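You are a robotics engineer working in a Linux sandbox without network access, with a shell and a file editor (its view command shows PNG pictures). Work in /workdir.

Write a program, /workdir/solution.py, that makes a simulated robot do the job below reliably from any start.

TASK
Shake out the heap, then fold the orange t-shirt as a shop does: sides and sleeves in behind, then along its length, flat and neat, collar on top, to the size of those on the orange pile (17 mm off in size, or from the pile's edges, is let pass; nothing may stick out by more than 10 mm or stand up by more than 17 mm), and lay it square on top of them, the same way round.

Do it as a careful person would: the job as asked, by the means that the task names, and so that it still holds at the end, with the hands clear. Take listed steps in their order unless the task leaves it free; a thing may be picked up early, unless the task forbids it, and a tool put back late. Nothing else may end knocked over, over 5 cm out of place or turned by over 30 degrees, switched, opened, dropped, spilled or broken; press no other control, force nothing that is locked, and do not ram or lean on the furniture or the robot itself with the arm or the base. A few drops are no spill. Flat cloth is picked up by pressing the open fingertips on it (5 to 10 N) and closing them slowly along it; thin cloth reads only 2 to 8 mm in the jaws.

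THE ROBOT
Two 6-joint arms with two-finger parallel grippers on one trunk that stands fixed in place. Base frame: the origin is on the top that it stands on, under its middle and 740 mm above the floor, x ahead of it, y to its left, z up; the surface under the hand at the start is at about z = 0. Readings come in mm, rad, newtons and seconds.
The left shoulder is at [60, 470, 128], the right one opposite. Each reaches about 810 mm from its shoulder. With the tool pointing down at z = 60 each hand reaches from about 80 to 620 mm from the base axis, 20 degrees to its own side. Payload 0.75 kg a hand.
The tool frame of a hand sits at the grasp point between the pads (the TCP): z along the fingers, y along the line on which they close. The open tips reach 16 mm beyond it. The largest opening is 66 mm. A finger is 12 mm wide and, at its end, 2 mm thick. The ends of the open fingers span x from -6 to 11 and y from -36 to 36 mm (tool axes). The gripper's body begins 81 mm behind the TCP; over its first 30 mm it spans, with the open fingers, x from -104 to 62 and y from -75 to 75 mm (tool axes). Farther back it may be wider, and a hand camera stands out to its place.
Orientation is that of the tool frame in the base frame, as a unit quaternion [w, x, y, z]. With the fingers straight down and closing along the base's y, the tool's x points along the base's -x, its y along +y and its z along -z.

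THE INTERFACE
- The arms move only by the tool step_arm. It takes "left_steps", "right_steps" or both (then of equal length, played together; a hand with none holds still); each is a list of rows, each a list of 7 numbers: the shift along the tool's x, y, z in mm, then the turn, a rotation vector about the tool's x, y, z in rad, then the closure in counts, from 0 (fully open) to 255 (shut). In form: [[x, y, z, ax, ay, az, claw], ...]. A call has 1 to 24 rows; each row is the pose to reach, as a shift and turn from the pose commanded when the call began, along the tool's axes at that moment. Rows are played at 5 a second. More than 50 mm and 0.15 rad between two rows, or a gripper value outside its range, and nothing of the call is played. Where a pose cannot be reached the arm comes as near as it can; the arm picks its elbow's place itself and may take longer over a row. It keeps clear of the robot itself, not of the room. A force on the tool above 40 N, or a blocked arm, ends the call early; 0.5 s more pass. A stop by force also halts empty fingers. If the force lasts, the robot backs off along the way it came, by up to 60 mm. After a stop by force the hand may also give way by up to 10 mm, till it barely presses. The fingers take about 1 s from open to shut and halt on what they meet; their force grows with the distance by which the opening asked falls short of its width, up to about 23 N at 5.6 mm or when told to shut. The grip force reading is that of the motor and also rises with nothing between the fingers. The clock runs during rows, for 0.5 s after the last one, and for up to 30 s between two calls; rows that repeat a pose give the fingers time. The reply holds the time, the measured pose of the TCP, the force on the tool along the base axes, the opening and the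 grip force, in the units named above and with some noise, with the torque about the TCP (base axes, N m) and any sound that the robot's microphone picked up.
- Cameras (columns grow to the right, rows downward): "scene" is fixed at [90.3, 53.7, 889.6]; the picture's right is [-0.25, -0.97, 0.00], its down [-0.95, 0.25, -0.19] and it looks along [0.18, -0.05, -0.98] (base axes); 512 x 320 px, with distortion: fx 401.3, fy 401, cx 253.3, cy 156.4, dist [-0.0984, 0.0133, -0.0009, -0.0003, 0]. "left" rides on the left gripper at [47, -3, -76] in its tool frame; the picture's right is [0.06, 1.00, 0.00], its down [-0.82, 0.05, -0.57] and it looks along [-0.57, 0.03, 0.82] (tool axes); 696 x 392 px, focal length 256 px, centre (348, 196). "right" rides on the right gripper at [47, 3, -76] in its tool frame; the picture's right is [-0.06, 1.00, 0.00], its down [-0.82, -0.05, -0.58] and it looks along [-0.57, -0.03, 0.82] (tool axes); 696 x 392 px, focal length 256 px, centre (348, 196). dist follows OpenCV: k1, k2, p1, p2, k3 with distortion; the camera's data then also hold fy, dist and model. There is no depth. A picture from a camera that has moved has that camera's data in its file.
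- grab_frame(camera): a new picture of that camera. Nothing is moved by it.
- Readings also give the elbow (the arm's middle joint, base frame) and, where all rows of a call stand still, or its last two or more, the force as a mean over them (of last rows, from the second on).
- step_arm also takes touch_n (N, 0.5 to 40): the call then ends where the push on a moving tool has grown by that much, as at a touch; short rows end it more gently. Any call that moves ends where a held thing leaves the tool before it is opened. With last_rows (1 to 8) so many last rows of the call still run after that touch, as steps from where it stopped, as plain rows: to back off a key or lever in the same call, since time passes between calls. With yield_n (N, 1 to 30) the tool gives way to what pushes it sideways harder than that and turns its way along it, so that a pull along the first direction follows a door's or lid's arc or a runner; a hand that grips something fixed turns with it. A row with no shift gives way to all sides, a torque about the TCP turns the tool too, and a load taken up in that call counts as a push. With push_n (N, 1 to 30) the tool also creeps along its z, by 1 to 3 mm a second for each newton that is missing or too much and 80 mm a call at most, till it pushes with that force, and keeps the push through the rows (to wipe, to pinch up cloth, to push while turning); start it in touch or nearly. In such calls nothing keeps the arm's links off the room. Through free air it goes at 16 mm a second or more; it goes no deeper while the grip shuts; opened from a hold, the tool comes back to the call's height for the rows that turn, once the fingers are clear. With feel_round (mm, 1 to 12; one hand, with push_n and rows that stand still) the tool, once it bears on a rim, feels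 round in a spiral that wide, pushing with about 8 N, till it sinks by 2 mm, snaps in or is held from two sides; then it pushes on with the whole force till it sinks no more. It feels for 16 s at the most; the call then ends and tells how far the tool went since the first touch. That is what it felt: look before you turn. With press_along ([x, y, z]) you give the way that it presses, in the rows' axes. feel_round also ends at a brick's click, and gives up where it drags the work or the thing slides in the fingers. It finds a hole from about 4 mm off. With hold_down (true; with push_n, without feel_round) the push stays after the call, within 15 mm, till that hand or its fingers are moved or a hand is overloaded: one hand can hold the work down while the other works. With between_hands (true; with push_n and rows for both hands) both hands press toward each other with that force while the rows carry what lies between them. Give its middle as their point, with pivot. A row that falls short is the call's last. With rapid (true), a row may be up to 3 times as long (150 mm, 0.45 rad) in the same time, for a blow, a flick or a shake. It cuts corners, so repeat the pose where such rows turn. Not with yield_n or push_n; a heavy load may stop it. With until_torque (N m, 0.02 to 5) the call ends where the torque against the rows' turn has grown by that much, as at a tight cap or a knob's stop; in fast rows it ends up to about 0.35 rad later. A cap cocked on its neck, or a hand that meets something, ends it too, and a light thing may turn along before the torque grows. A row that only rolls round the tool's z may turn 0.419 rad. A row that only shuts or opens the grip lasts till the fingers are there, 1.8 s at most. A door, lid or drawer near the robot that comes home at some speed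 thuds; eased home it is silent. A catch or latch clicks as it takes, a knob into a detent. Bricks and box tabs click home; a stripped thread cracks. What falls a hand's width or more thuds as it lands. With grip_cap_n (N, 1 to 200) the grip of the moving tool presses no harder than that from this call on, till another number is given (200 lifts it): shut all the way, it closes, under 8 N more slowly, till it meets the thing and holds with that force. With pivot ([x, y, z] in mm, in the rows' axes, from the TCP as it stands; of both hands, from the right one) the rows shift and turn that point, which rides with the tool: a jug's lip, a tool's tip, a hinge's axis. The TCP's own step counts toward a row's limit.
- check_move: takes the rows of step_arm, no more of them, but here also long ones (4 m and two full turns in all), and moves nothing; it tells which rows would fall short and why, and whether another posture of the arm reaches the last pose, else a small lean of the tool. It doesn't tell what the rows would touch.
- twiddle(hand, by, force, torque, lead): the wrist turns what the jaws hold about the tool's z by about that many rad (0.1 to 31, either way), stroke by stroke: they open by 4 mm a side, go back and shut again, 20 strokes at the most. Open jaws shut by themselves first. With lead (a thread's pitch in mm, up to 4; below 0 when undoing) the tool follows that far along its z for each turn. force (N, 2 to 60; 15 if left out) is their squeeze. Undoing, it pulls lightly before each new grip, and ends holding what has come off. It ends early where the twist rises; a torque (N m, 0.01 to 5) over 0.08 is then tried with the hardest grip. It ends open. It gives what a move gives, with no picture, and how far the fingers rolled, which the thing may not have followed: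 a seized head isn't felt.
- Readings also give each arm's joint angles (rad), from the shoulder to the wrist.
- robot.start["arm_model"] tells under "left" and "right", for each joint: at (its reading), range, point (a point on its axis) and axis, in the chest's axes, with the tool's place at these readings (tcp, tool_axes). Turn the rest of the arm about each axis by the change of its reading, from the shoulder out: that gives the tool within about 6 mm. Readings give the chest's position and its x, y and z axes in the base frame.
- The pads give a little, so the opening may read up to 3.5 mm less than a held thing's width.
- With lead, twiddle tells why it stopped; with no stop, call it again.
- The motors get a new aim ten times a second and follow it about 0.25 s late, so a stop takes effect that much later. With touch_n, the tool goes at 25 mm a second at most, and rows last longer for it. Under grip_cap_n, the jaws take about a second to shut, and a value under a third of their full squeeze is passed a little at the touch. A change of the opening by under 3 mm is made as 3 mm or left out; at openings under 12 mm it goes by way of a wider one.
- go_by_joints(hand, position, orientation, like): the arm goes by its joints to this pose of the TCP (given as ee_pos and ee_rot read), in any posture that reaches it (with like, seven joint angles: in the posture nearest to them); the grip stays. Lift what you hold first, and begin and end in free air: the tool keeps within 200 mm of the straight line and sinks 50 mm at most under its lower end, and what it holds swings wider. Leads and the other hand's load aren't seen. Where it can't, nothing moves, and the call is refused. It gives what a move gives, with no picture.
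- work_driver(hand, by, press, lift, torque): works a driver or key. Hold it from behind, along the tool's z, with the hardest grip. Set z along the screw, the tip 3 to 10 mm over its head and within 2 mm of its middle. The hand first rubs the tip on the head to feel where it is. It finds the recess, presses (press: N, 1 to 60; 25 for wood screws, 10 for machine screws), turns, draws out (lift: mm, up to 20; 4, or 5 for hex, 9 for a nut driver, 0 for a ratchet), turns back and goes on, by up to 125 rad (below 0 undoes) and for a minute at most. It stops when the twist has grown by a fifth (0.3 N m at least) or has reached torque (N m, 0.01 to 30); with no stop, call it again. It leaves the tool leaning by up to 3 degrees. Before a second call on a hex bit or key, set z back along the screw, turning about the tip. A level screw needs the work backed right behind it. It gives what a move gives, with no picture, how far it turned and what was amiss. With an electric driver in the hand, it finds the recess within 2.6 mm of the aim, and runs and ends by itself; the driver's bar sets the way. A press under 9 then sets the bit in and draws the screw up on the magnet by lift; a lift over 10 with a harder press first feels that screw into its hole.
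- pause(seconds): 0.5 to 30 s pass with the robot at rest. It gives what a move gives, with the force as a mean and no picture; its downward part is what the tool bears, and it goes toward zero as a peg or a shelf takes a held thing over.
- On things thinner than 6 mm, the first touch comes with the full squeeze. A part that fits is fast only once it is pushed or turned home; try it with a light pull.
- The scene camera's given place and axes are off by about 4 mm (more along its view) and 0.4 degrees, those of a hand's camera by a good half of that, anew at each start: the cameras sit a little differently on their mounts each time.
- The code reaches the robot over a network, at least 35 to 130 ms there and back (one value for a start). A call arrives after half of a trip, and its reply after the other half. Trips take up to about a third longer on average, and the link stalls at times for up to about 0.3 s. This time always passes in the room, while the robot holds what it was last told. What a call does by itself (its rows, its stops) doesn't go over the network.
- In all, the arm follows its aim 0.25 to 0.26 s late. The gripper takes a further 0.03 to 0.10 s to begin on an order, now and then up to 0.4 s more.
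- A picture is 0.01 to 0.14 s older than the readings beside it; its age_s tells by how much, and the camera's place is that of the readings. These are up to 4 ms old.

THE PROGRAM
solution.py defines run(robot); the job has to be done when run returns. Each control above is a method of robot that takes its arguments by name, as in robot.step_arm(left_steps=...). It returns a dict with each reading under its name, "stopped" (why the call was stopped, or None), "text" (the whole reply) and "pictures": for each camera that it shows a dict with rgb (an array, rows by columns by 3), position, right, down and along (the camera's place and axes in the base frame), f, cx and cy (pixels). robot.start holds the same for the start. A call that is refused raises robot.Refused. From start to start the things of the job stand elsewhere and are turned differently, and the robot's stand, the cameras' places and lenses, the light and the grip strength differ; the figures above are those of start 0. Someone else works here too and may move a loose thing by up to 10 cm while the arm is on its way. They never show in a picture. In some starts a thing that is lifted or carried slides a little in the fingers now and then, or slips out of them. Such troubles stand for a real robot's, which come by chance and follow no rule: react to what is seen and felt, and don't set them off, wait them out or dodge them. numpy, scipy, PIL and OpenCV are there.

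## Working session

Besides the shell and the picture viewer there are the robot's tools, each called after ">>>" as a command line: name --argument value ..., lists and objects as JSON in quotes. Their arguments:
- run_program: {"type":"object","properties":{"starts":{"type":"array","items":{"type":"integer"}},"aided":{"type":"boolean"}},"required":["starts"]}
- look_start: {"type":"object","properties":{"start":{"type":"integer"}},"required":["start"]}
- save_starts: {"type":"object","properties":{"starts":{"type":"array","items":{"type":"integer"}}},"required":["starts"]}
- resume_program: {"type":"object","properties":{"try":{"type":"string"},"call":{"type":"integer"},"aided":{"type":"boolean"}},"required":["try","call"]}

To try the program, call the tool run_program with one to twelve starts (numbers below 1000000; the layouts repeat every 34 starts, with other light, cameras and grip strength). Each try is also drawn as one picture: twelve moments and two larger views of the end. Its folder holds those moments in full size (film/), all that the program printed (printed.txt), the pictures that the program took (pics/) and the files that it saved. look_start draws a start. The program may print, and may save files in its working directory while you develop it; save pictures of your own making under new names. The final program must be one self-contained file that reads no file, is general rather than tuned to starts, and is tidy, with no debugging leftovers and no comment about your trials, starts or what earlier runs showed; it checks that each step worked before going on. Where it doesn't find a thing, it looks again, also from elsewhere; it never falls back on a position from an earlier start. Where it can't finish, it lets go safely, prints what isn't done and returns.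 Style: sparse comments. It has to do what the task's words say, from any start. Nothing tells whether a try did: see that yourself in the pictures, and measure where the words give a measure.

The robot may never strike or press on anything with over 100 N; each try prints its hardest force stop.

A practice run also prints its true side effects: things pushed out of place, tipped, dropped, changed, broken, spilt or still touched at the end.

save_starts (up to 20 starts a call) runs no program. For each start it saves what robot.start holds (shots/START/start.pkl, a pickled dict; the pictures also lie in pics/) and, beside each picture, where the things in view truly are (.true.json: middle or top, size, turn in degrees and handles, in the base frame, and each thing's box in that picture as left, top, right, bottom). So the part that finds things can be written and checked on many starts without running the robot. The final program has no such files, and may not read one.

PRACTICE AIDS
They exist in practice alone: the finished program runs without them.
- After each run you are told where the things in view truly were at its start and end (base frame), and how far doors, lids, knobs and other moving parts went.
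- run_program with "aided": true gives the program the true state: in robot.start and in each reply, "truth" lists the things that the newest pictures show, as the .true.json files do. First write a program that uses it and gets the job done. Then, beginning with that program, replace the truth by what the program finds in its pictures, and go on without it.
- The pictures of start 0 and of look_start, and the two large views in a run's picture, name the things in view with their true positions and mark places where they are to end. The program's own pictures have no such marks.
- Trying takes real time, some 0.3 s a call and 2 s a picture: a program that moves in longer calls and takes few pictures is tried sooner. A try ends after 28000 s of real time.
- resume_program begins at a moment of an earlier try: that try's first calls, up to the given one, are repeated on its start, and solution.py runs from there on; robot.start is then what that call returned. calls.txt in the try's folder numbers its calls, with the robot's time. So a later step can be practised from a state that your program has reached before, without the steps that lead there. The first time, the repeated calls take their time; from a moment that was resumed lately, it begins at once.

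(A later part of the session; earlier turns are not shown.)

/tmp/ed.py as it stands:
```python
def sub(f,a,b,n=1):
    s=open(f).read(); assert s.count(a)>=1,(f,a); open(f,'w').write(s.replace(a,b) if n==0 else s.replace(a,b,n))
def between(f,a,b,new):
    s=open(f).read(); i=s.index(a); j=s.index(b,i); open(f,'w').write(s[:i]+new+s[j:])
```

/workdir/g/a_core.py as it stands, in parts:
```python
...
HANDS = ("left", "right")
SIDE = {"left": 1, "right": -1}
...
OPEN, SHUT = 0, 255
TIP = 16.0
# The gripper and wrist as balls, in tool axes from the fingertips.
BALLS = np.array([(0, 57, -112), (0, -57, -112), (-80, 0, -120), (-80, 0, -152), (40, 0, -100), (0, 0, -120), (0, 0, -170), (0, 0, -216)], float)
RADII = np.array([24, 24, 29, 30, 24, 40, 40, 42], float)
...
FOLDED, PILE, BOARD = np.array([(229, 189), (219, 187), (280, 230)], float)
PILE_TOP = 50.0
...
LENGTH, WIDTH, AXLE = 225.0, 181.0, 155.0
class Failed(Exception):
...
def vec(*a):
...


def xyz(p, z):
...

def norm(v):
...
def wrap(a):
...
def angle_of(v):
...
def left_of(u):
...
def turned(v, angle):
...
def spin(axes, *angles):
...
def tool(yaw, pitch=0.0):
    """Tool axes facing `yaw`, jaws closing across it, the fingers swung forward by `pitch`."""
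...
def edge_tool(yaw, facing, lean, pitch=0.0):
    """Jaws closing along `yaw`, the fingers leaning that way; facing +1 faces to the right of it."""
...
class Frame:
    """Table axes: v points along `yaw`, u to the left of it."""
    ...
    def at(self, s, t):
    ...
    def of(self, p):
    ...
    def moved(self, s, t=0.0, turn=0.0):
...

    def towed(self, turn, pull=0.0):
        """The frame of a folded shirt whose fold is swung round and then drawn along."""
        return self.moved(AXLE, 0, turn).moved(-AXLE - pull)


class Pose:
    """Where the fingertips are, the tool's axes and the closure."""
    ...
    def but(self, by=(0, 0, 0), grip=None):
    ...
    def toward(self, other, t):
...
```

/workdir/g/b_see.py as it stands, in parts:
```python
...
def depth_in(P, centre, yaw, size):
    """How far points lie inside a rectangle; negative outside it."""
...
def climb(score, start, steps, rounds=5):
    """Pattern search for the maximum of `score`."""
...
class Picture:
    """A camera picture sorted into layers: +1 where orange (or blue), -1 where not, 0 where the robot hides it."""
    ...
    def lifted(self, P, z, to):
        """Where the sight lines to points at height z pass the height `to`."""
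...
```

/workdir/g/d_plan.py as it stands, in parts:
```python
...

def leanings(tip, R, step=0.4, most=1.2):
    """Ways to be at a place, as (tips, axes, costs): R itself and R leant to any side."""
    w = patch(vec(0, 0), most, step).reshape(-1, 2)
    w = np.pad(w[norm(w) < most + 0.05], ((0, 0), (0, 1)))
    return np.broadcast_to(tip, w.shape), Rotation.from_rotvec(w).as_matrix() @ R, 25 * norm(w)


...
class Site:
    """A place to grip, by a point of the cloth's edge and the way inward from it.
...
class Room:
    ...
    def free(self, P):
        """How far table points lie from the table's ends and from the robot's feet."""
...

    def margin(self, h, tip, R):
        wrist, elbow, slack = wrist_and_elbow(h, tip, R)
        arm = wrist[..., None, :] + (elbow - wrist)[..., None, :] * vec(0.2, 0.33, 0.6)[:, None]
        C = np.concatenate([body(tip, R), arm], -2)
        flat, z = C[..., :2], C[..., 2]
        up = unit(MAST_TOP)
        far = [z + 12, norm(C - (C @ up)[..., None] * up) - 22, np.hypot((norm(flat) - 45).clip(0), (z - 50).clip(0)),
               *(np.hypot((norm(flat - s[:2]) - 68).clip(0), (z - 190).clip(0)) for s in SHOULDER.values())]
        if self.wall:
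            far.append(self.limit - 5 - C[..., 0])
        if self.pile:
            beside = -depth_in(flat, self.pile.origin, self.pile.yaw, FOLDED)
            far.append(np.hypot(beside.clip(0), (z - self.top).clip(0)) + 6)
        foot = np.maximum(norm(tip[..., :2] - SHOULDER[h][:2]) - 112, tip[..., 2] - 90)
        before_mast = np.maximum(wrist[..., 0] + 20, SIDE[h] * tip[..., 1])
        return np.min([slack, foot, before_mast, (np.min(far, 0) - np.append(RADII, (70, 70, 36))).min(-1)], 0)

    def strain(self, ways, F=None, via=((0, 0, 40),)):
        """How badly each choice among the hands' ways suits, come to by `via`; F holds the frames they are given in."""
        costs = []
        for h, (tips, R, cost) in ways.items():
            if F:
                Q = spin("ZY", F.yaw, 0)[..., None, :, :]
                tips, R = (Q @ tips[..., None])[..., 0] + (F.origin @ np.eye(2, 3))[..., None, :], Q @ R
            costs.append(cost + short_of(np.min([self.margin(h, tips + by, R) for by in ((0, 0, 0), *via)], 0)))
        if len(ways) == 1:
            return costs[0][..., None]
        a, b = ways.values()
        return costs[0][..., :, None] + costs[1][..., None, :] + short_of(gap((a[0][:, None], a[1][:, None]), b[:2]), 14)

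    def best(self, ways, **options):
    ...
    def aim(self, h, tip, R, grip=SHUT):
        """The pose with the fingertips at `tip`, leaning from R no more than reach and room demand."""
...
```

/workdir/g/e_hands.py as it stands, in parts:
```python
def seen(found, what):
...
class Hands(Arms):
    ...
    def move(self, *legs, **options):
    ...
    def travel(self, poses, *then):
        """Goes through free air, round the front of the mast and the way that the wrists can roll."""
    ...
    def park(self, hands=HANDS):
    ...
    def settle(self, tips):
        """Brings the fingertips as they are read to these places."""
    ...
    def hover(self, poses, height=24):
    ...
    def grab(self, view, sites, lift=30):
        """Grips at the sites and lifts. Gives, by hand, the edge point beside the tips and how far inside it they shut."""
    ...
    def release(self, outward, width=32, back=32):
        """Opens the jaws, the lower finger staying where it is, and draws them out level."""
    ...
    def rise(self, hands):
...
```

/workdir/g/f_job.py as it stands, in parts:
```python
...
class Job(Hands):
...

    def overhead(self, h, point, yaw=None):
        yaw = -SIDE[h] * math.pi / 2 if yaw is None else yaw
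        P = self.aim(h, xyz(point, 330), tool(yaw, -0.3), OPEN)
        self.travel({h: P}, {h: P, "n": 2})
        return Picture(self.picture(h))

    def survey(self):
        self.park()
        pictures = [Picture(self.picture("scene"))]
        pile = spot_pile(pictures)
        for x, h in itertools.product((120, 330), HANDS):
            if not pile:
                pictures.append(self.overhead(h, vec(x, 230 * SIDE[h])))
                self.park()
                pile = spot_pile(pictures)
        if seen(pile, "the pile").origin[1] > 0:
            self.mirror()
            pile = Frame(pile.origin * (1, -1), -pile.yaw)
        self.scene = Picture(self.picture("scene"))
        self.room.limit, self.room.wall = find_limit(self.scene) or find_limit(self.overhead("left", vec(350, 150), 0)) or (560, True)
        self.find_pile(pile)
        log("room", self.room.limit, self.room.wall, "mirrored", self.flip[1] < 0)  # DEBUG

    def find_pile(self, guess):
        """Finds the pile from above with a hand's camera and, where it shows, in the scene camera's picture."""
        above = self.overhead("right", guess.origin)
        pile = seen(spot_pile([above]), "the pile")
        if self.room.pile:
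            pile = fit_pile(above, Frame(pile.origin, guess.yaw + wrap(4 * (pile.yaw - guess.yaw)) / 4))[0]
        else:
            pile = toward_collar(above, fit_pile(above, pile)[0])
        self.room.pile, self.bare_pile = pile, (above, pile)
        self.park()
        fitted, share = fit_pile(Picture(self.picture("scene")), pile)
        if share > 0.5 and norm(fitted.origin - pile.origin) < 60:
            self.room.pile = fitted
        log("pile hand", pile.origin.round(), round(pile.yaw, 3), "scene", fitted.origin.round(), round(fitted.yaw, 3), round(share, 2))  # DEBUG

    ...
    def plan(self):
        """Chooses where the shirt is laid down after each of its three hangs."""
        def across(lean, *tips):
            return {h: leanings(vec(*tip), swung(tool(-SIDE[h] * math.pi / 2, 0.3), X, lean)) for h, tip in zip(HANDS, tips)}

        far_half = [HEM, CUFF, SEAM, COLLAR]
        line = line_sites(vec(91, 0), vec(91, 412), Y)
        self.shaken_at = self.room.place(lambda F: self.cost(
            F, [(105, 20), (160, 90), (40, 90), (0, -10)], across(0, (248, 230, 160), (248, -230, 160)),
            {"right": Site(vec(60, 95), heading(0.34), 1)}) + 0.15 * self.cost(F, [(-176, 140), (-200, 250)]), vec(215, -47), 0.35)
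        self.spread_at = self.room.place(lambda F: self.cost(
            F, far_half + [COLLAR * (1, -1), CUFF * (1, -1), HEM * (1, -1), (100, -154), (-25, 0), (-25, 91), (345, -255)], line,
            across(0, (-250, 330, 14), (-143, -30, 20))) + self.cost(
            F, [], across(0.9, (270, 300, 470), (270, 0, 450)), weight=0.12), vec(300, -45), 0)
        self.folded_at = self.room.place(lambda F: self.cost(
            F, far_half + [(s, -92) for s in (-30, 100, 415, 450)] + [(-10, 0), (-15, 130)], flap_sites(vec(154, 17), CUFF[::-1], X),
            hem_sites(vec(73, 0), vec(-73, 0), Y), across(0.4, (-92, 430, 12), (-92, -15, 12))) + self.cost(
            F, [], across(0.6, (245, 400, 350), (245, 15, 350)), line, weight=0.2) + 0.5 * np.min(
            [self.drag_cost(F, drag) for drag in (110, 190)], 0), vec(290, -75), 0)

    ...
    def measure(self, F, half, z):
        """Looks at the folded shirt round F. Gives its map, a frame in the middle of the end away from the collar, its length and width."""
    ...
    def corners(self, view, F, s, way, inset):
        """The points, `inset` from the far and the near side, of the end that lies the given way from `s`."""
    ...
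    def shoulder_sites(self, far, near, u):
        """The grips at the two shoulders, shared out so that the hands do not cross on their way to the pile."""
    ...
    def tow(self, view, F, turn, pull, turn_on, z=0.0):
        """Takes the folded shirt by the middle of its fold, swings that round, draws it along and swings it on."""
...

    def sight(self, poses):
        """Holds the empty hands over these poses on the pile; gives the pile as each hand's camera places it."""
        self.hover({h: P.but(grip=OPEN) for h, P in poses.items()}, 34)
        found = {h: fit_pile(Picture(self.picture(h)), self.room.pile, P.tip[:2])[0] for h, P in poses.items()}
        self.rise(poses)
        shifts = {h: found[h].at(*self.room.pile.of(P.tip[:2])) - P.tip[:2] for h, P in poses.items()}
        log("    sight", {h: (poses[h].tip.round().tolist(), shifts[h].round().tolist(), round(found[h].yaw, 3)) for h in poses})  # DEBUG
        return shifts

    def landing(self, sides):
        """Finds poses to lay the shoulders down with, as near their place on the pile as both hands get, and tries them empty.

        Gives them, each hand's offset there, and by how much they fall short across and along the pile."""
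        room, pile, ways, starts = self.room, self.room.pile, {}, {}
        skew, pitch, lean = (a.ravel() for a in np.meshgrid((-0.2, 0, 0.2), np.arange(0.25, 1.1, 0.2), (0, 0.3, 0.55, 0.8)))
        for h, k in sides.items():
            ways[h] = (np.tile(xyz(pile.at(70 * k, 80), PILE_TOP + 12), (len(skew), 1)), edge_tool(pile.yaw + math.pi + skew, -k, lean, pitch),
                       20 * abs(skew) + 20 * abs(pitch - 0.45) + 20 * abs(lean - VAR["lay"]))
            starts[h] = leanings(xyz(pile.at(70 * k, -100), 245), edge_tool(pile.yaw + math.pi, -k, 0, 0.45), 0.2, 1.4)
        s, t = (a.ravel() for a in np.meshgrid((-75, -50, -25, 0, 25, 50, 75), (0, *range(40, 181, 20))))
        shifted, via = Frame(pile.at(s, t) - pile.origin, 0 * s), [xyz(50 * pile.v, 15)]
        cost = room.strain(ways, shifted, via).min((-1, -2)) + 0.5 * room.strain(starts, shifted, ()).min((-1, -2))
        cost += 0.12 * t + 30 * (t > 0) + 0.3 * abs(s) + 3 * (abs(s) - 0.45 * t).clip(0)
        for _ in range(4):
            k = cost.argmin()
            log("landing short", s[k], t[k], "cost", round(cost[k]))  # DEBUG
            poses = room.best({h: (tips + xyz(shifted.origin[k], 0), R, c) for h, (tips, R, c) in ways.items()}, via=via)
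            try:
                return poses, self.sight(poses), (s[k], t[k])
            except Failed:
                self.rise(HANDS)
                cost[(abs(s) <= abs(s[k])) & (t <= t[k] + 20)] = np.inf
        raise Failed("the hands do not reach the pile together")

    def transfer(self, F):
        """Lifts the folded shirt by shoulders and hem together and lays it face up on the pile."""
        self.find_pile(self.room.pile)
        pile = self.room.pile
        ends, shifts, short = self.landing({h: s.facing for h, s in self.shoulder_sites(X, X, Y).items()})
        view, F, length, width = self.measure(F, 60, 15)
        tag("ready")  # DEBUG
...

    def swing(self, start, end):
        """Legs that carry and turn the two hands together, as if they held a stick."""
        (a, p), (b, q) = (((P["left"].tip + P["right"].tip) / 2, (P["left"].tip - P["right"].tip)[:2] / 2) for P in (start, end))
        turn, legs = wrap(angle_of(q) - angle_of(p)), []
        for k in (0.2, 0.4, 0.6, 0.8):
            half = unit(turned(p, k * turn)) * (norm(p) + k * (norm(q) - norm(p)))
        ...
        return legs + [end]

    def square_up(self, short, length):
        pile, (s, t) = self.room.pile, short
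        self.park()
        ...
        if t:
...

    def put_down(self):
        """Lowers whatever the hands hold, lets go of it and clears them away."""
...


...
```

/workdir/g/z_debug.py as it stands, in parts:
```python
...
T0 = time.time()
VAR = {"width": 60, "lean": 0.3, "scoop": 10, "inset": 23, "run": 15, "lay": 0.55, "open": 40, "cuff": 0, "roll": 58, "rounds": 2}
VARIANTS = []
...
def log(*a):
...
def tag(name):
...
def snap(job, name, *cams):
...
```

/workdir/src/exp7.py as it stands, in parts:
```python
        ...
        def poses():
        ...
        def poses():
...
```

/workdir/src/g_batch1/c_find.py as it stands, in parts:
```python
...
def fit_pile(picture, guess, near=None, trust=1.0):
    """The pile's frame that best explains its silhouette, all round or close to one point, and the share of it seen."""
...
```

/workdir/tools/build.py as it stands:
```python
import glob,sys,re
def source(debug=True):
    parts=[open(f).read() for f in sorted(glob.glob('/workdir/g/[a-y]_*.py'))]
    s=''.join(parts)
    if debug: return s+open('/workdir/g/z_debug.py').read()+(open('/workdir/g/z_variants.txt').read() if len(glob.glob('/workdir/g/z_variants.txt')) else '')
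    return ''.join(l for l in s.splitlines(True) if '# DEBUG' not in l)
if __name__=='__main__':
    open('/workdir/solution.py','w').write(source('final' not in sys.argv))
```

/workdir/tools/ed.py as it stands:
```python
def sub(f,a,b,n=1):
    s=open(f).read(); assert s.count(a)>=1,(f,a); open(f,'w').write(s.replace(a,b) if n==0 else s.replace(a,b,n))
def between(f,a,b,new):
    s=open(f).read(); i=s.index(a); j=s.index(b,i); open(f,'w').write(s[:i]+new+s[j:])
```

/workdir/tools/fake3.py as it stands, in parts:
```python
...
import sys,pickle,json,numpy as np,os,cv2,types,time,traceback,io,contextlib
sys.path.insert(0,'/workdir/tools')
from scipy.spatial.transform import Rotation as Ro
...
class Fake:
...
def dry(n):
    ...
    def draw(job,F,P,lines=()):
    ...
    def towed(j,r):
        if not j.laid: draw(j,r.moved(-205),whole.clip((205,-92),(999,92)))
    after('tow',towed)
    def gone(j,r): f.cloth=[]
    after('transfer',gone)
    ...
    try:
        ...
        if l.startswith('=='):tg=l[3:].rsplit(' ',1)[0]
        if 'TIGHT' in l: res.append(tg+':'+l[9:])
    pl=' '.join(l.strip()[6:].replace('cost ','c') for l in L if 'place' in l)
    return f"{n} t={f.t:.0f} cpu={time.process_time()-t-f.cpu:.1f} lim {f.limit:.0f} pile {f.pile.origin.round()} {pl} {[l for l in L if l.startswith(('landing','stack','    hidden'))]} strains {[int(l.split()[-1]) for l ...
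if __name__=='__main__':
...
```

View /workdir/view/a.png

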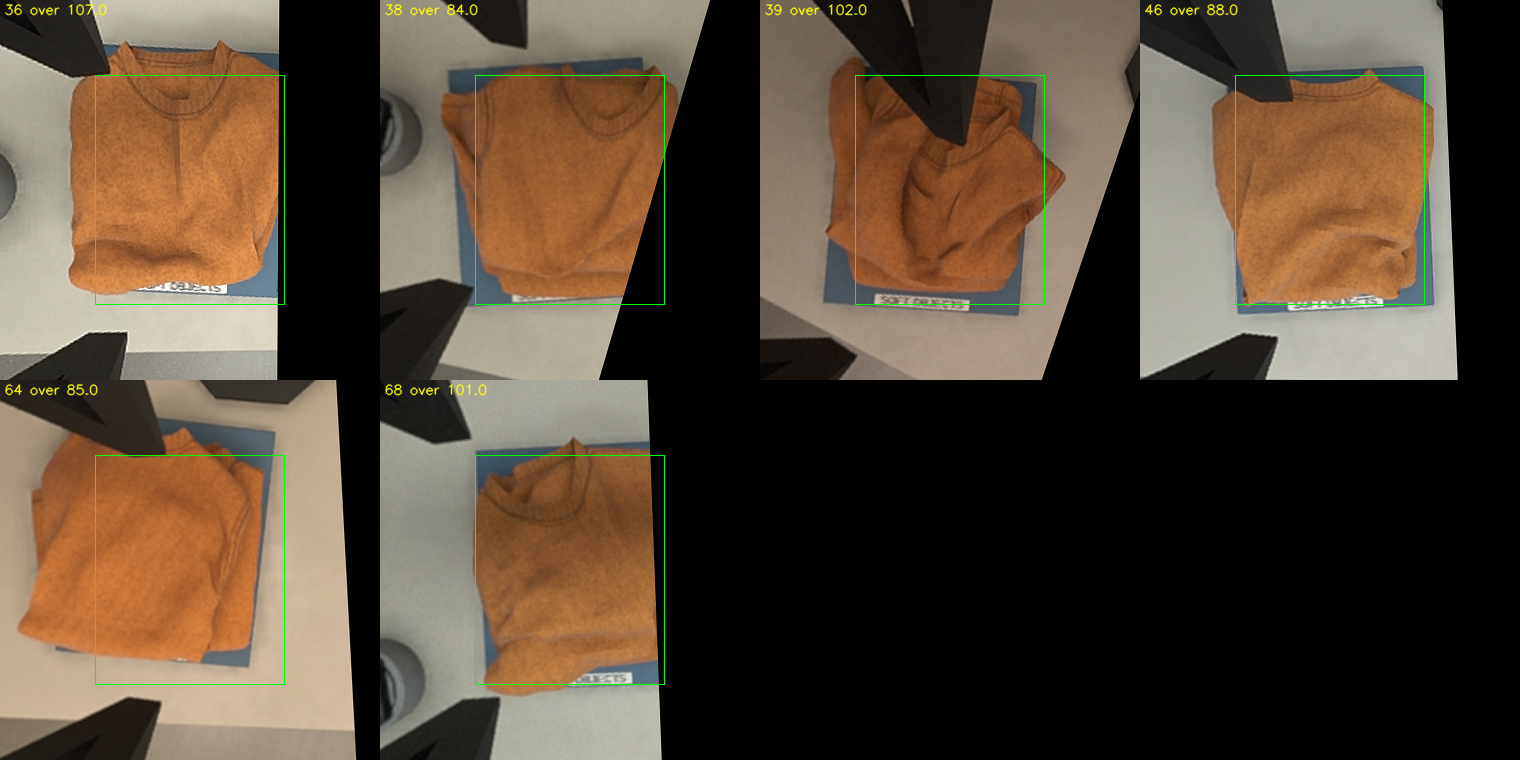

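```bash
cd /workdir; python3 - <<'E'
import sys;sys.path.insert(0,'/workdir/tools')
from ed import *
f='g/f_job.py'
between(f,'    def overhead(self','    def survey(','''    def overhead(self, h, point):
        """A picture from the hand's camera, held over a point with the fingers swung out of its view."""
        yaw, pitch, z = (a.ravel() for a in np.meshgrid(np.arange(-2.4, 1.3, 0.3), (-0.8, -0.6, -0.4), (380, 420, 460)))
        R = tool(yaw * SIDE[h], pitch)
        tips = np.column_stack([np.tile(point, (len(z), 1)), z]) - R @ EYE
        P = self.room.best({h: (tips, R, 40 * (pitch + 0.8) + 0.1 * (460 - z) + 4 * abs(yaw + 0.9))}, via=())[h].but(grip=OPEN)
        self.travel({h: P}, {h: P, "n": 2})
        return Picture(self.picture(h))

''')
sub(f,'self.overhead("left", vec(350, 150), 0)','self.overhead("left", vec(420, 150))')
sub('g/a_core.py','''TIP = 16.0
''','''TIP = 16.0
EYE = np.array([47.0, 0.0, -92.0])
''')
sub(f,'self.room.pile, self.bare_pile = pile, (above, pile)','self.room.pile, self.from_above = pile, (guess.origin, pile)')
sub(f,'''(100, -154), (-25, 0), (-25, 91), (345, -255)]''','''(100, -154), (-25, 0), (-25, 91), (125, 140), (125, 0), (345, -255)]''')
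between(f,'    def sight(self','    def swing(self','''    def sight(self, poses):
        """Holds the empty hands over these poses at the pile; gives by how much each hand's camera sees it shifted."""
        pile = self.room.pile
        self.hover({h: P.but(grip=OPEN) for h, P in poses.items()}, 34)
        shifts = {}
        for h, P in poses.items():
            near = pile.at(*np.clip(pile.of(P.tip[:2]), -PILE[::-1] / 2, PILE[::-1] / 2))
            shifts[h] = fit_pile(Picture(self.picture(h)), pile, near)[0].at(*pile.of(near)) - near
        self.rise(poses)
        log("    sight", {h: (poses[h].tip.round().tolist(), shifts[h].round().tolist()) for h in poses})  # DEBUG
        return shifts

    def landing(self, facings):
        """Finds a frame to lay the shirt down in, as near its place on the pile as both hands get, and tries it empty.

        Gives the frame, the poses in which the laying begins and ends, and each hand's offset there."""
        room, ends, starts = self.room, {}, {}
        skew, pitch, lean = (a.ravel() for a in np.meshgrid((-0.2, 0, 0.2), np.arange(0.25, 1.1, 0.2), (0, 0.3, 0.55, 0.8)))
        for h, k in facings.items():
            ends[h] = (np.tile((-70 * k, 186, PILE_TOP + 12), (len(skew), 1)), edge_tool(skew - math.pi / 2, -k, lean, pitch),
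                       20 * abs(skew) + 15 * abs(pitch - 0.45) + 20 * abs(lean - VAR["lay"]))
            starts[h] = leanings(vec(-70 * k, 0, 245), edge_tool(-math.pi / 2, -k, 0.2, 0.45), 0.15, 1.5, 10)
        turn, pull = (a.ravel() for a in np.meshgrid(np.linspace(-0.9, 0.9, 13), np.arange(0, 241, 20)))
        frames, via = self.place(LENGTH).towed(turn, -pull), [(0, 0, 40)]
        cost = room.strain(ends, frames, via).min((-1, -2)) + room.strain(starts, frames, ()).min((-1, -2))
        cost += 0.5 * room.strain({h: (tips + (0, 50, 15), R, 0 * c) for h, (tips, R, c) in ends.items()}, frames, ()).min((-1, -2))
        effort = 0.15 * pull + 40 * abs(turn)
        cost += (effort > 0.1) * (45 + effort + sum((10 - room.free(frames.at(215, t))).clip(0) for t in (-92, 0, 92)))
        for _ in range(4):
            k = cost.argmin()
            log("landing short", round(turn[k], 2), pull[k], "cost", round(cost[k]))  # DEBUG
            F = Frame(frames.origin[k], frames.yaw[k])
            first, last = (room.best({h: F.ways(w) for h, w in ways.items()}, via=by) for ways, by in ((starts, ()), (ends, via)))
            try:
                return F, first, last, self.sight(last)
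            except Failed:
                self.rise(HANDS)
                cost[effort <= effort[k] + 4] = np.inf
        raise Failed("the hands do not reach the pile together")

    def place(self, length):
        """The frame of a folded shirt that lies square on the pile."""
        return Frame(self.room.pile.at(0, 5 - length / 2), self.room.pile.yaw - math.pi / 2)

    def transfer(self, F):
        """Lifts the folded shirt by shoulders and hem together and lays it face up on the pile. Gives its frame there and its length."""
        self.find_pile(self.room.pile)
        G, first, last, shifts = self.landing({h: s.facing for h, s in self.shoulder_sites(X, X, Y).items()})
        view, F, length, width = self.measure(F, 60, 15)
        tag("ready")  # DEBUG
        sites = self.shoulder_sites(*self.corners(view, F, length - 75, 1, VAR["inset"]), F.u)
        log("ready", round(length), round(width), [np.round(F.of(s.edge)).tolist() for s in sites.values()])  # DEBUG
        grips = self.grab(view, sites, 45)
        held = {h: F.of(edge - depth * F.u - self.offset[h]) for h, (edge, depth) in grips.items()}
        hang, G = np.mean([s for s, _ in held.values()]), G.moved((LENGTH - length) / 2)
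        self.move(*[{h: self.aim(h, xyz(P.tip[:2] - s * F.u, z), P.R) for h, P in self.cmd.items()} for s, z in ((40, 130), (110, hang + 85))])
        snap(self, "lifted")  # DEBUG
        start, end = (self.room.surface(G.at(s, 0)) for s in (20, hang))

        def laying(k, z):
            return {h: self.aim(h, xyz(G.at(s - (hang + VAR["run"]) * (1 - k**0.8), -t - np.sign(t)) + shifts[h], z),
                                first[h].toward(last[h], k).R) for h, (s, t) in held.items()}

        self.move(*self.swing(self.cmd, laying(0.4, hang + 85)), laying(0, hang + 80))
        snap(self, "hung", *HANDS)  # DEBUG
        self.move(laying(0, start + hang + 8))
        self.settle({h: self.cmd[h].tip for h in HANDS})
        self.laid = True
        self.move(*[laying(k, (start + hang) * (1 - k) + (end + 20) * k) for k in np.linspace(0.06, 0.96, 10)])
        self.settle({h: P.tip for h, P in laying(1, end + 12).items()})
        snap(self, "landed", *HANDS)  # DEBUG
        self.release({h: G.u for h in HANDS}, VAR["open"], 60)
        return G, length, width

''')
between(f,'    def square_up(self','    def put_down(','''    def inspect(self):
        """Looks at the pile from above. Gives the outline of all that lies there, as if it were seen by the scene camera."""
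        self.park()
        snap(self, "laid")  # DEBUG
        point, pile = self.from_above
        picture = self.overhead("right", point)
        outline = seen(Map([picture], PILE_TOP + 12).outline(pile.origin, 380), "the pile")
        seen_at = outline
        for _ in range(3):
            outline = picture.lifted(seen_at, PILE_TOP + 12, self.room.surface(self.room.pile.at(*pile.of(outline)))[:, None] + 12)
        return self.room.pile.at(*pile.of(outline))

    def nudge(self, point, inward, by):
        """Pushes an edge that stands out over the pile inward with the open fingers."""
        ways = Site(point, inward, pitch=0, depth=-8, z=PILE_TOP - 4, skew=0.12).ways()
        turned_round = ways[0], ways[1] * (-1, -1, 1), ways[2]
        ways = {"right": tuple(map(np.concatenate, zip(ways, turned_round)))}
        pose = self.room.best(ways, via=[xyz(by * inward, 0), xyz(-14 * inward, 0), xyz(-14 * inward, 60)])["right"].but(grip=OPEN)
        self.hover({"right": pose.but(by=xyz(-14 * inward, 0))}, 50)
        pile = self.room.pile
        shift = fit_pile(Picture(self.picture("right")), pile, point, board=True)[0].at(*pile.of(point)) - point
        log("nudge", np.round(pile.of(point)), round(by), "shift", shift.round())  # DEBUG
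        for s in (-14, by):
            tip = pose.tip + xyz(shift + s * inward, 0)
            self.move({"right": Pose(tip, pose.R, OPEN), "n": 3})
            self.settle({"right": tip})
        self.picture("right")  # DEBUG
        self.move({"right": self.cmd["right"].but(by=xyz(-16 * inward, 10))})
        self.rise(["right"])

    def square_up(self, F, length, width):
        """Tows the shirt home if it was laid short, then pats in what stands out. Gives how far anything still does."""
        pile, home = self.room.pile, self.place(length)
        outline = self.inspect()
        if norm(F.origin - home.origin) > 8:
            G = fit_overhang(outline, pile, F, length, width)
            log("overhang", np.round(F.of(G.origin)), round(G.yaw - F.yaw, 2))  # DEBUG
            away = G.at(AXLE, 0) - home.at(AXLE, 0)
            turn = np.clip(wrap(angle_of(away) - angle_of(G.u)), -0.3, 0.3) * (norm(away) > 25)
            self.tow(None, G, turn, max(away @ turned(G.u, turn), 0), wrap(home.yaw - G.yaw - turn), PILE_TOP)
            outline = self.inspect()
        for attempt in range(VAR["nudges"] + 1):
            ways = (pile.u, pile.v, -pile.u, -pile.v)
            over = np.array([(outline - pile.at(0, 5)) @ d - size / 2 for d, size in zip(ways, (*FOLDED[::-1],) * 2)])
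            most = over.max(1)
            log("over", most.round())  # DEBUG
            by = np.minimum(most, (most - np.roll(most, 2)) / 2 + 2)
            k = by.argmax()
            if most.max() < 8 or by[k] < 6 or attempt == VAR["nudges"]:
                break
            along = np.clip(np.mean((outline[over[k] > most[k] - 6] - pile.origin) @ left_of(ways[k])), -50, 50)
            self.nudge(pile.at(0, 5) + (FOLDED[1 - k % 2] / 2 + most[k]) * ways[k] + along * left_of(ways[k]), -ways[k], by[k])
            outline = self.inspect()
        self.park()
        snap(self, "end")  # DEBUG
        return most.max()

''')
sub('g/a_core.py','''    def towed(self''','''    def ways(self, ways):
        """Fingertips and tool axes given in this frame's axes, in the base's."""
        tips, R, cost = ways
        Q = spin("ZY", self.yaw, 0)[..., None, :, :]
        return (Q @ tips[..., None])[..., 0] + (self.origin @ np.eye(2, 3))[..., None, :], Q @ R, cost

    def towed(self''')
f='g/d_plan.py'
between(f,'''        for h, (tips, R, cost) in ways.items():
            if F:''','''            costs.append(''','''        for h, way in ways.items():
            tips, R, cost = F.ways(way) if F else way
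''')
sub(f,'def leanings(tip, R, step=0.4, most=1.2):','def leanings(tip, R, step=0.4, most=1.2, dislike=25):')
sub(f,'25 * norm(w)','dislike * norm(w)')
sub(f,'''    def margin(self''','''    def surface(self, P):
        """The height at which cloth lies that hangs down from the pile."""
        return PILE_TOP * np.clip(1 + depth_in(P, self.pile.origin, self.pile.yaw, FOLDED + 30) / 80, 0, 1)

    def margin(self''')
open('g/c_find.py','a').write('''

def fit_overhang(outline, pile, F, length, width):
    """The frame, near F, of the folded shirt that makes the part of this outline which lies off the pile."""
    points = outline[depth_in(outline, pile.origin, pile.yaw, FOLDED) < -12]

    def score(x):
        s, t = F.moved(x[0], x[1]).towed(x[2] / 100).of(points)
        top = length - np.interp(abs(t), (0, 55, 92), (16, 0, 18))
        return -np.minimum(abs(np.minimum(top - s, width / 2 - abs(t))), 12).sum() - 0.5 * x @ x

    x = climb(score, (0, 0, 0), (8, 8, 6))[0]
    return F.moved(x[0], x[1]).towed(x[2] / 100)
''')
sub('g/z_debug.py','"rounds": 2','"nudges": 2, "rounds": 2')
E
```

```text
(no output)
```

```bash
cd /workdir; python3 - <<'E'
import sys;sys.path.insert(0,'/workdir/tools')
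from ed import *
f='g/f_job.py'
sub(f,'''        shift = fit_pile(Picture(self.picture("right")), pile, point, board=True)[0].at(*pile.of(point)) - point
''','''        shift = fit_pile(Picture(self.picture("right")), pile, point)[0].at(*pile.of(point)) - point
''')
f='tools/fake3.py'
sub(f,'''        if not j.laid: draw''','''        if j.laid: draw(j,r.moved(-205,[35,-35][n%2]) if n%4<2 else r.moved([-240,-170][n%2]),whole.clip((205,-92),(999,92)))
        else: draw''')
sub(f,'''def gone(j,r): f.cloth=[]''','''def gone(j,r): draw(j,r[0].moved(-205,[35,-35][n%2]) if n%4<2 else r[0].moved([-240,-170][n%2]),whole.clip((205,-92),(999,92)))''')
sub(f,"""('landing','stack','    hidden'))]}""","""('landing','over','    hidden'))]}""")
sub(f,"""if 'TIGHT' in l: res""","""if 'TIGHT' in l and tg and int(l.split()[2])<-3: res""")
E
time OMP_NUM_THREADS=1 python3 tools/fake3.py 2>&1 | cut -c1-420 | sed 's/cpu.*lim/lim/; s/strains \[0, 0, 0, 0, 1, 0, 0,/../'
```

```text
0 t=266 lim 646 pile [  99. -257.] [197. -61.] 0.35 c1 [282. -81.] 0.13 c10 [290. -75.] 0.0 c30 ['landing short -0.0 0 cost 9', 'over [ -6. -16.  16.  -7.]', 'over [ -6. -16.  16.  -7.]', 'over [ -6. -16.  16.  -7.]'] strains [6, 0, 0, 0, 0, 1, 0, 0, 6, 3, 6, 1, 6, 135, 6, 135, 6]
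      laid: right -15 row 16 [[79.0, -389.0, 96.0]]
      laid: right -44 row 4 [[82.0, -424.0, 46.0]]
      laid: right -47 row 1 [[82.0, -424.0, 43.0]]
      laid: right -46 row 0 [[83.0, -417.0, 44.0]]
      laid: right -35 row 1 [[84.0, -397.0, 43.0]]
      laid: right -37 row 0 [[83.0, -413.0, 53.0]]
      laid: right -7 row 0 [[89.0, -397.0, 83.0]]
      laid: right -15 row 16 [[79.0, -388.0, 96.0]]
      laid: right -44 row 4 [[82.0, -424.0, 46.0]]
      laid: right -47 row 1 [[82.0, -424.0, 43.0]]
      laid: right -46 row 0 [[82.0, -417.0, 44.0]]
      laid: right -35 row 1 [[84.0, -397.0, 43.0]]
      laid: right -37 row 0 [[83.0, -413.0, 53.0]]
      laid: right -7 row 0 [[89.0, -397.0, 83.0]]
1 t=261 lim 562 pile [345. 298.] [201. -47.] 0.35 c2 [282. -81.] 0.13 c10 [290. -75.] 0.0 c30 ['landing short -0.0 0 cost 24', 'over [ 18. -14.  -5.  -6.]', 'over [ 18. -14.  -5.  -6.]', 'over [ 18. -14.  -5.  -6.]'] strains [5, 0, 0, 0, 0, 1, 0, 0, 5, 10, 14, 1, 5, 0, 5, 0, 5]
2 t=262 lim 598 pile [  20. -252.] [165. -47.] 0.35 c3 [282. -81.] 0.13 c10 [240. -93.] 0.0 c36 ['landing short -0.0 0 cost 17', 'over [ -5. -17.  -6.  14.]', 'over [ -5. -17.  -6.  14.]', 'over [ -5. -17.  -6.  14.]'] strains [4, 0, 0, 0, 0, 0, 1, 0, 4, 7, 10, 1, 4, 0, 4, 0, 4]
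3 t=275 lim 742 pile [ 150. -202.] [201. -47.] 0.35 c1 [314. -45.] -0.07 c18 [258. -43.] -0.2 c34 ['landing short -0.0 0 cost 2', 'over [-6. 12. -6. -7.]', 'over [-6. 12. -6. -7.]', 'over [-6. 12. -6. -7.]'] strains [5, 4, 0, 0, 0, 1, 0, 0, 5, 2, 0, 1, 5, 0, 5, 0, 5]
4 t=263 lim 550 pile [  -7. -217.] [115. -47.] 0.35 c6 [ 300. -127.] 0.0 c10 [222. -57.] 0.34 c38 ['landing short -0.0 0 cost 12', 'over [ -6. -16.  19.  -7.]', 'over [ -6. -16.  20.  -7.]', 'over [ -6. -16.  20.  -7.]'] strains [4, 0, 0, 0, 4, 2, 4, 0, 4, 12, 0, 2, 4, 11, 4, 11, 4]
      flat: left -4 row 14 [[76.0, 352.0, 112.0]]
      flat: left -6 row 14 [[75.0, 355.0, 112.0]]
      laid: right -22 row 3 [[46.0, -381.0, 46.0]]
      laid: right -22 row 1 [[46.0, -381.0, 43.0]]
      laid: right -13 row 0 [[43.0, -372.0, 44.0]]
      laid: right -10 row 0 [[42.0, -370.0, 53.0]]
      laid: right -23 row 3 [[47.0, -382.0, 46.0]]
      laid: right -23 row 1 [[47.0, -382.0, 43.0]]
      laid: right -13 row 0 [[44.0, -373.0, 44.0]]
      laid: right -10 row 0 [[43.0, -369.0, 53.0]]
5 t=272 lim 552 pile [341. 236.] [201. -47.] 0.35 c4 [300. -45.] 0.2 c11 [240. -75.] 0.0 c37 ['landing short -0.0 0 cost 34', 'over [ 18. -14.  -6.  -5.]', 'over [ 18. -14.  -6.  -5.]', 'over [ 18. -14.  -6.  -5.]'] strains [6, 0, 0, 0, 0, 0, 0, 0, 6, 31, 3, 1, 6, 0, 6, 0, 6]
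      lifted: left -25 row 18 [[450.0, -217.0, 258.0]]
      hung: left -7 row 0 [[477.0, -231.0, 234.0]]
      hung: left -6 row 0 [[477.0, -230.0, 233.0]]
      hung: left -21 row 6 [[452.0, -218.0, 212.0]]
6 t=268 lim 542 pile [314. 333.] [201. -47.] 0.35 c1 [282. -81.] 0.13 c10 [290. -75.] 0.0 c30 ['landing short -0.0 0 cost 60', 'over [ -6. -15.  -6.  15.]', 'over [ -6. -15.  -6.  15.]', 'over [ -6. -15.  -6.  15.]'] strains [5, 0, 0, 0, 0, 1, 0, 0, 5, 34, 26, 1, 5, 0, 5, 0, 5]
      lifted: left -10 row 17 [[428.0, -258.0, 257.0]]
      hung: left -8 row 0 [[428.0, -258.0, 246.0]]
      hung: left -7 row 0 [[428.0, -258.0, 233.0]]
7 t=269 lim 504 pile [315. 154.] [165. -97.] 0.35 c10 [250.   5.] 0.0 c22 [204. -43.] 0.26 c52 ['landing short -0.0 0 cost 5', 'over [-6. 14. -6. -6.]', 'over [-6. 14. -6. -6.]', 'over [-6. 14. -6. -6.]'] strains [7, 14, 0, 0, 4, 1, 0, 0, 7, 2, 3, 7, 4, 4, 7, 0, 7, 0, 7]
      flat: left -21 row 17 [[79.0, 372.0, 98.0]]
      flat: left -10 row 4 [[1.0, 387.0, 21.0]]
      flat: left -24 row 16 [[82.0, 377.0, 103.0]]
      flat: left -13 row 4 [[-0.0, 391.0, 21.0]]
8 t=266 lim 548 pile [ -40. -235.] [115. -47.] 0.35 c6 [282. -81.] 0.13 c10 [222. -57.] 0.34 c38 ['landing short -0.0 0 cost 32', 'over [ -6. -17.  17.  -7.]', 'over [ -6. -16.  17.  -7.]', 'over [ -6. -16.  17.  -7.]'] strains [2, 0, 0, 0, 4, 2, 4, 0, 2, 14, 18, 1, 2, 2, 2, 2, 2]
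      flat: left -7 row 14 [[75.0, 356.0, 112.0]]
9 t=267 lim 690 pile [  78. -217.] [201. -47.] 0.35 c1 [300. -45.] 0.2 c13 [276. -75.] -0.13 c31 ['landing short -0.0 0 cost 2', 'over [ 17. -16.  -7.  -7.]', 'over [ 17. -16.  -7.  -7.]', 'over [ 17. -16.  -7.  -7.]'] strains [5, 4, 0, 0, 0, 1, 0, 0, 5, 2, 0, 1, 5, 0, 5, 0, 5]
10 t=265 lim 742 pile [ 120. -252.] [197. -61.] 0.35 c1 [336. -81.] 0.14 c13 [290. -75.] 0.0 c30 ['landing short -0.0 0 cost 10', 'over [ -6. -15.  -7.  13.]', 'over [ -6. -15.  -7.  13.]', 'over [ -6. -15.  -7.  13.]'] strains [6, 6, 0, 0, 0, 1, 0, 0, 6, 4, 6, 1, 6, 0, 6, 0, 6]
11 t=277 lim 752 pile [ 181. -209.] [201. -47.] 0.35 c1 [318. -45.] 0.0 c17 [276. -57.] -0.13 c32 ['landing short -0.0 0 cost 8', 'over [-6. 15. -7. -6.]', 'over [-6. 15. -7. -6.]', 'over [-6. 15. -7. -6.]'] strains [6, 0, 0, 0, 0, 0, 0, 0, 6, 2, 6, 1, 6, 0, 6, 0, 6]
12 t=279 lim 556 pile [321. 254.] [183. -11.] 0.35 c3 [282. -81.] 0.13 c10 [290. -75.] 0.0 c30 ['landing short -0.0 0 cost 21', 'over [ -6. -15.  17.  -5.]', 'over [ -6. -15.  17.  -5.]', 'over [ -6. -15.  17.  -5.]'] strains [6, 0, 1, 0, 0, 1, 0, 0, 6, 10, 11, 1, 6, 0, 6, 0, 6]
13 t=265 lim 560 pile [324. 267.] [201. -47.] 0.35 c2 [282. -81.] 0.13 c10 [290. -75.] 0.0 c30 ['landing short -0.0 0 cost 32', 'over [ 18. -14.  -6.  -5.]', 'over [ 18. -14.  -6.  -5.]', 'over [ 18. -14.  -6.  -5.]'] strains [6, 0, 0, 0, 0, 1, 0, 0, 6, 18, 14, 1, 6, 0, 6, 0, 6]
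14 t=263 lim 742 pile [ 190. -245.] [197. -61.] 0.35 c1 [264. -81.] 0.13 c15 [240. -93.] -0.07 c34 ['landing short -0.0 0 cost 6', 'over [ -6. -15.  -7.  14.]', 'over [ -6. -15.  -7.  14.]', 'over [ -6. -15.  -7.  14.]'] strains [6, 11, 0, 0, 0, 0, 0, 0, 6, 3, 3, 1, 6, 0, 6, 0, 6]
15 t=265 lim 514 pile [252. 191.] [151. -15.] 0.35 c8 [282. -27.] 0.06 c17 [222. -43.] -0.13 c47 ['landing short -0.0 0 cost 8', 'over [-6. 15. -6. -5.]', 'over [-6. 15. -6. -5.]', 'over [-6. 15. -6. -5.]'] strains [6, 27, 0, 0, 0, 0, 2, 0, 6, 5, 3, 1, 6, 0, 6, 0, 6]
16 t=269 lim 698 pile [  89. -270.] [197. -61.] 0.35 c1 [ 332. -127.] 0.0 c10 [290. -75.] 0.0 c30 ['landing short -0.0 0 cost 11', 'over [ -6. -15.  16.  -6.]', 'over [ -6. -16.  16.  -6.]', 'over [ -6. -16.  16.  -6.]'] strains [6, 0, 0, 0, 0, 1, 0, 0, 6, 5, 6, 1, 6, 193, 6, 192, 6]
      laid: right -15 row 17 [[66.0, -401.0, 96.0]]
      laid: right -44 row 5 [[48.0, -435.0, 46.0]]
      laid: right -47 row 1 [[48.0, -435.0, 43.0]]
      laid: right -46 row 0 [[49.0, -429.0, 44.0]]
      laid: right -47 row 1 [[51.0, -408.0, 43.0]]
      laid: right -37 row 0 [[49.0, -424.0, 53.0]]
      laid: right -7 row 0 [[46.0, -407.0, 83.0]]
      laid: right -15 row 17 [[66.0, -401.0, 96.0]]
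      laid: right -44 row 5 [[48.0, -434.0, 46.0]]
      laid: right -47 row 1 [[48.0, -434.0, 43.0]]
      laid: right -46 row 0 [[49.0, -429.0, 44.0]]
      laid: right -47 row 1 [[51.0, -407.0, 43.0]]
      laid: right -37 row 0 [[49.0, -423.0, 53.0]]
      laid: right -7 row 0 [[46.0, -407.0, 83.0]]
17 t=270 lim 742 pile [ 164. -238.] [197. -61.] 0.35 c1 [300. -45.] 0.2 c11 [290. -75.] 0.0 c30 ['landing short -0.0 0 cost 34', 'over [ 17. -16.  -6.  -7.]', 'over [ 17. -16.  -6.  -7.]', 'over [ 17. -16.  -6.  -7.]'] strains [6, 4, 0, 0, 0, 1, 0, 0, 6, 3, 21, 1, 6, 0, 6, 0, 6]
18 t=261 lim 534 pile [  -3. -210.] [101. -47.] 0.35 c7 [300. -81.] 0.13 c12 [222. -57.] 0.34 c38 ['landing short -0.0 0 cost 12', 'over [ -6. -16.  -6.  13.]', 'over [ -6. -16.  -6.  14.]', 'over [ -6. -16.  -6.  14.]'] strains [4, 0, 0, 0, 4, 2, 4, 0, 4, 9, 3, 2, 4, 4, 0, 4, 0, 4]
      flat: left -5 row 14 [[76.0, 353.0, 112.0]]
      flat: left -6 row 14 [[75.0, 355.0, 112.0]]
19 t=255 lim 598 pile [   6. -219.] [165. -47.] 0.35 c3 [300. -81.] 0.13 c11 [240. -93.] 0.0 c36 ['landing short -0.0 0 cost 11', 'over [-6. 11. -6. -7.]', 'over [-6. 11. -6. -7.]', 'over [-6. 11. -6. -7.]'] strains [4, 4, 0, 0, 0, 0, 1, 4, 9, 2, 5, 4, 0, 4, 0, 4]
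20 t=298 lim 552 pile [351. 309.] [201. -47.] 0.35 c1 [ 300. -127.] 0.0 c10 [290. -75.] 0.0 c30 ['landing short 0.3 0 cost 82', 'overhang [ 1. 25.] 0.06', 'over [ -6. -13.  34.  -6.]', 'over [ -6. -13.  34.  -6.]', 'over [ -6. -13.  34.  -6.]'] strains [5, 0, 0, 0, 0, 1, 0, 0, 5, 11, 14, 1, 5, 0, 0, 5, 0, 5, 0, 5]
21 t=287 lim 554 pile [309. 376.] [197. -61.] 0.35 c1 [ 300. -127.] 0.0 c10 [290. -75.] 0.0 c30 ['landing short -0.15 200 cost 97', 'overhang [ -8. -39.] -0.06', 'over [ 18. -14.  -6.  -5.]', 'over [ 18. -14.  -6.  -5.]', 'over [ 18. -14.  -6.  -5.]'] strains [5, 0, 0, 0, 0, 1, 0, 0, 5, 12, 4, 1, 5, 0, 0, 5, 0, 5, 0, 5]
22 t=289 lim 554 pile [331. 136.] [165. -79.] 0.35 c10 [232.  23.] 0.0 c24 [190.  57.] -0.33 c55 ['landing short -0.0 0 cost 6', 'over [ -6. -14.  -5.  16.]', 'over [ -6. -14.  -6.  16.]', 'over [ -6. -14.  -5.  16.]'] strains [7, 1, 0, 0, 0, 1, 0, 0, 7, 2, 4, 4, 7, 1, 7, 1, 7]
23 t=294 lim 546 pile [ -40. -250.] [115. -47.] 0.35 c6 [ 282. -177.] 0.0 c13 [240. -75.] 0.13 c68 ['    hidden [186. 299.]', '    hidden [186. 299.]', '    hidden [184. 298.]', 'landing short -0.0 0 cost 48', 'over [-6. 11. -7. -7.]', 'over [-6. 11. -7. -7.]', 'over [-6. 11. -7. -7.]'] strains [2, 0, 0, 0, 7, 0, 7, 0, 7, 2, 0, 2, 20, 28, 1, 5, 5, 4, 2, 0, 2, 0, 2]
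      flat: left -15 row 4 [[91.0, 378.0, 17.0]]
      flat: left -14 row 4 [[91.0, 377.0, 17.0]]
24 t=296 lim 496 pile [ -96. -222.] [ 65. -47.] 0.35 c9 [ 232. -109.] 0.0 c10 [190. -75.] 0.27 c33 ['landing short -0.0 100 cost 71', 'overhang [-5. 18.] 0.0', 'over [ -6. -15.  17.  -7.]', 'over [ -6. -15.  17.  -7.]', 'over [ -6. -15.  17.  -7.]'] strains [1, 0, 0, 0, 2, 0, 7, 0, 2, 11, 0, 1, 2, 0, 0, 2, 0, 2, 0, 2]
      towed: right -44 row 4 [[-37.0, -321.0, 181.0]]
25 t=310 lim 532 pile [ -85. -200.] [101. -47.] 0.35 c7 [ 232. -109.] 0.0 c10 [190. -75.] 0.27 c33 ['landing short -0.0 140 cost 71', 'overhang [-14. -17.] -0.0', 'over [ 16. -16.  -7.  -8.]', 'over [ 16. -16.  -7.  -8.]', 'over [ 16. -16.  -7.  -8.]'] strains [2, 0, 0, 0, 4, 0, 7, 0, 2, 5, 0, 2, 2, 0, 0, 2, 2, 2, 2, 2]
      towed: right -34 row 7 [[9.0, -295.0, 186.0]]
      laid: right -32 row 4 [[-3.0, -126.0, 161.0]]
      laid: right -33 row 5 [[-4.0, -126.0, 161.0]]
26 t=263 lim 650 pile [  33. -202.] [197. -61.] 0.35 c1 [300. -45.] 0.2 c11 [290. -75.] 0.0 c30 ['landing short -0.0 0 cost 8', 'over [ -6. -15.  -6.  14.]', 'over [ -6. -15.  -6.  14.]', 'over [ -6. -15.  -6.  14.]'] strains [4, 0, 0, 0, 0, 1, 0, 0, 4, 5, 3, 1, 4, 4, 0, 4, 0, 4]
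27 t=305 lim 540 pile [ -70. -235.] [ 97. -47.] 0.35 c7 [ 286. -127.] 0.0 c10 [190. -75.] 0.27 c33 ['landing short -0.0 120 cost 72', 'overhang [17. 23.] 0.13', 'over [-6. 15. -6. -7.]', 'over [-6. 15. -6. -7.]', 'over [-6. 15. -6. -7.]'] strains [2, 0, 0, 0, 2, 0, 7, 0, 2, 3, 6, 1, 2, 0, 0, 2, 0, 2, 0, 2]
      towed: right -41 row 6 [[9.0, -310.0, 185.0]]
28 t=298 lim 548 pile [351. 392.] [197. -61.] 0.35 c1 [282. -81.] 0.13 c10 [290. -75.] 0.0 c30 ['landing short -0.45 240 cost 116', 'overhang [2. 3.] -0.01', 'over [ -6. -14.  18.  -6.]', 'over [ -6. -14.  18.  -6.]', 'over [ -6. -14.  18.  -6.]'] strains [4, 0, 0, 0, 0, 1, 0, 0, 4, 17, 0, 1, 4, 0, 0, 4, 0, 4, 0, 4]
29 t=269 lim 606 pile [  46. -238.] [165. -47.] 0.35 c3 [300. -45.] 0.2 c11 [276. -75.] 0.07 c37 ['landing short -0.0 0 cost 6', 'over [ 18. -15.  -7.  -7.]', 'over [ 17. -15.  -7.  -7.]', 'over [ 17. -15.  -6.  -7.]'] strains [5, 0, 0, 0, 0, 1, 0, 0, 5, 6, 0, 1, 5, 2, 5, 2, 5]
30 t=292 lim 552 pile [327. 384.] [197. -61.] 0.35 c1 [ 300. -127.] 0.0 c10 [290. -75.] 0.0 c30 ['landing short -0.45 240 cost 120', 'overhang [0. 6.] 0.04', 'over [ -6. -15.  -6.  15.]', 'over [ -6. -15.  -6.  15.]', 'over [ -6. -15.  -6.  15.]'] strains [5, 0, 0, 0, 0, 1, 0, 0, 5, 13, 7, 1, 5, 0, 0, 5, 0, 5, 0, 5]
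31 t=289 lim 760 pile [ 199. -219.] [201. -47.] 0.35 c1 [382. -95.] -0.2 c25 [222. -57.] -0.26 c57 ['    hidden [261. 317.]', '    hidden [261. 317.]', '    hidden [261. 317.]', 'landing short -0.0 0 cost 3', 'over [-6. 15. -7. -6.]', 'over [-7. 16. -7. -6.]', 'over [-7. 16. -7. -6.]'] strains [6, 0, 0, 0, 6, 0, 6, 0, 6, 1, 0, 6, 3, 0, 1, 6, 0, 6, 0, 6]
32 t=275 lim 558 pile [351. 156.] [201. -61.] 0.35 c9 [232.   5.] 0.0 c23 [190.  57.] -0.33 c55 ['landing short -0.0 0 cost 2', 'over [ -6. -14.  19.  -5.]', 'over [ -6. -14.  19.  -5.]', 'over [ -6. -14.  19.  -5.]'] strains [7, 25, 0, 0, 0, 1, 0, 0, 7, 2, 0, 1, 7, 0, 7, 0, 7]
33 t=248 lim 594 pile [ -23. -249.] [165. -47.] 0.35 c3 [ 300. -127.] 0.0 c10 [240. -93.] 0.0 c36 ['landing short -0.0 0 cost 28', 'over [ 18. -16.  -6.  -7.]', 'over [ 18. -17.  -6.  -7.]', 'over [ 18. -17.  -6.  -7.]'] strains [2, 0, 0, 0, 0, 0, 1, 3, 13, 15, 7, 3, 4, 3, 4, 3]
real	3m16.080s
user	6m5.872s
sys	0m19.456s
```

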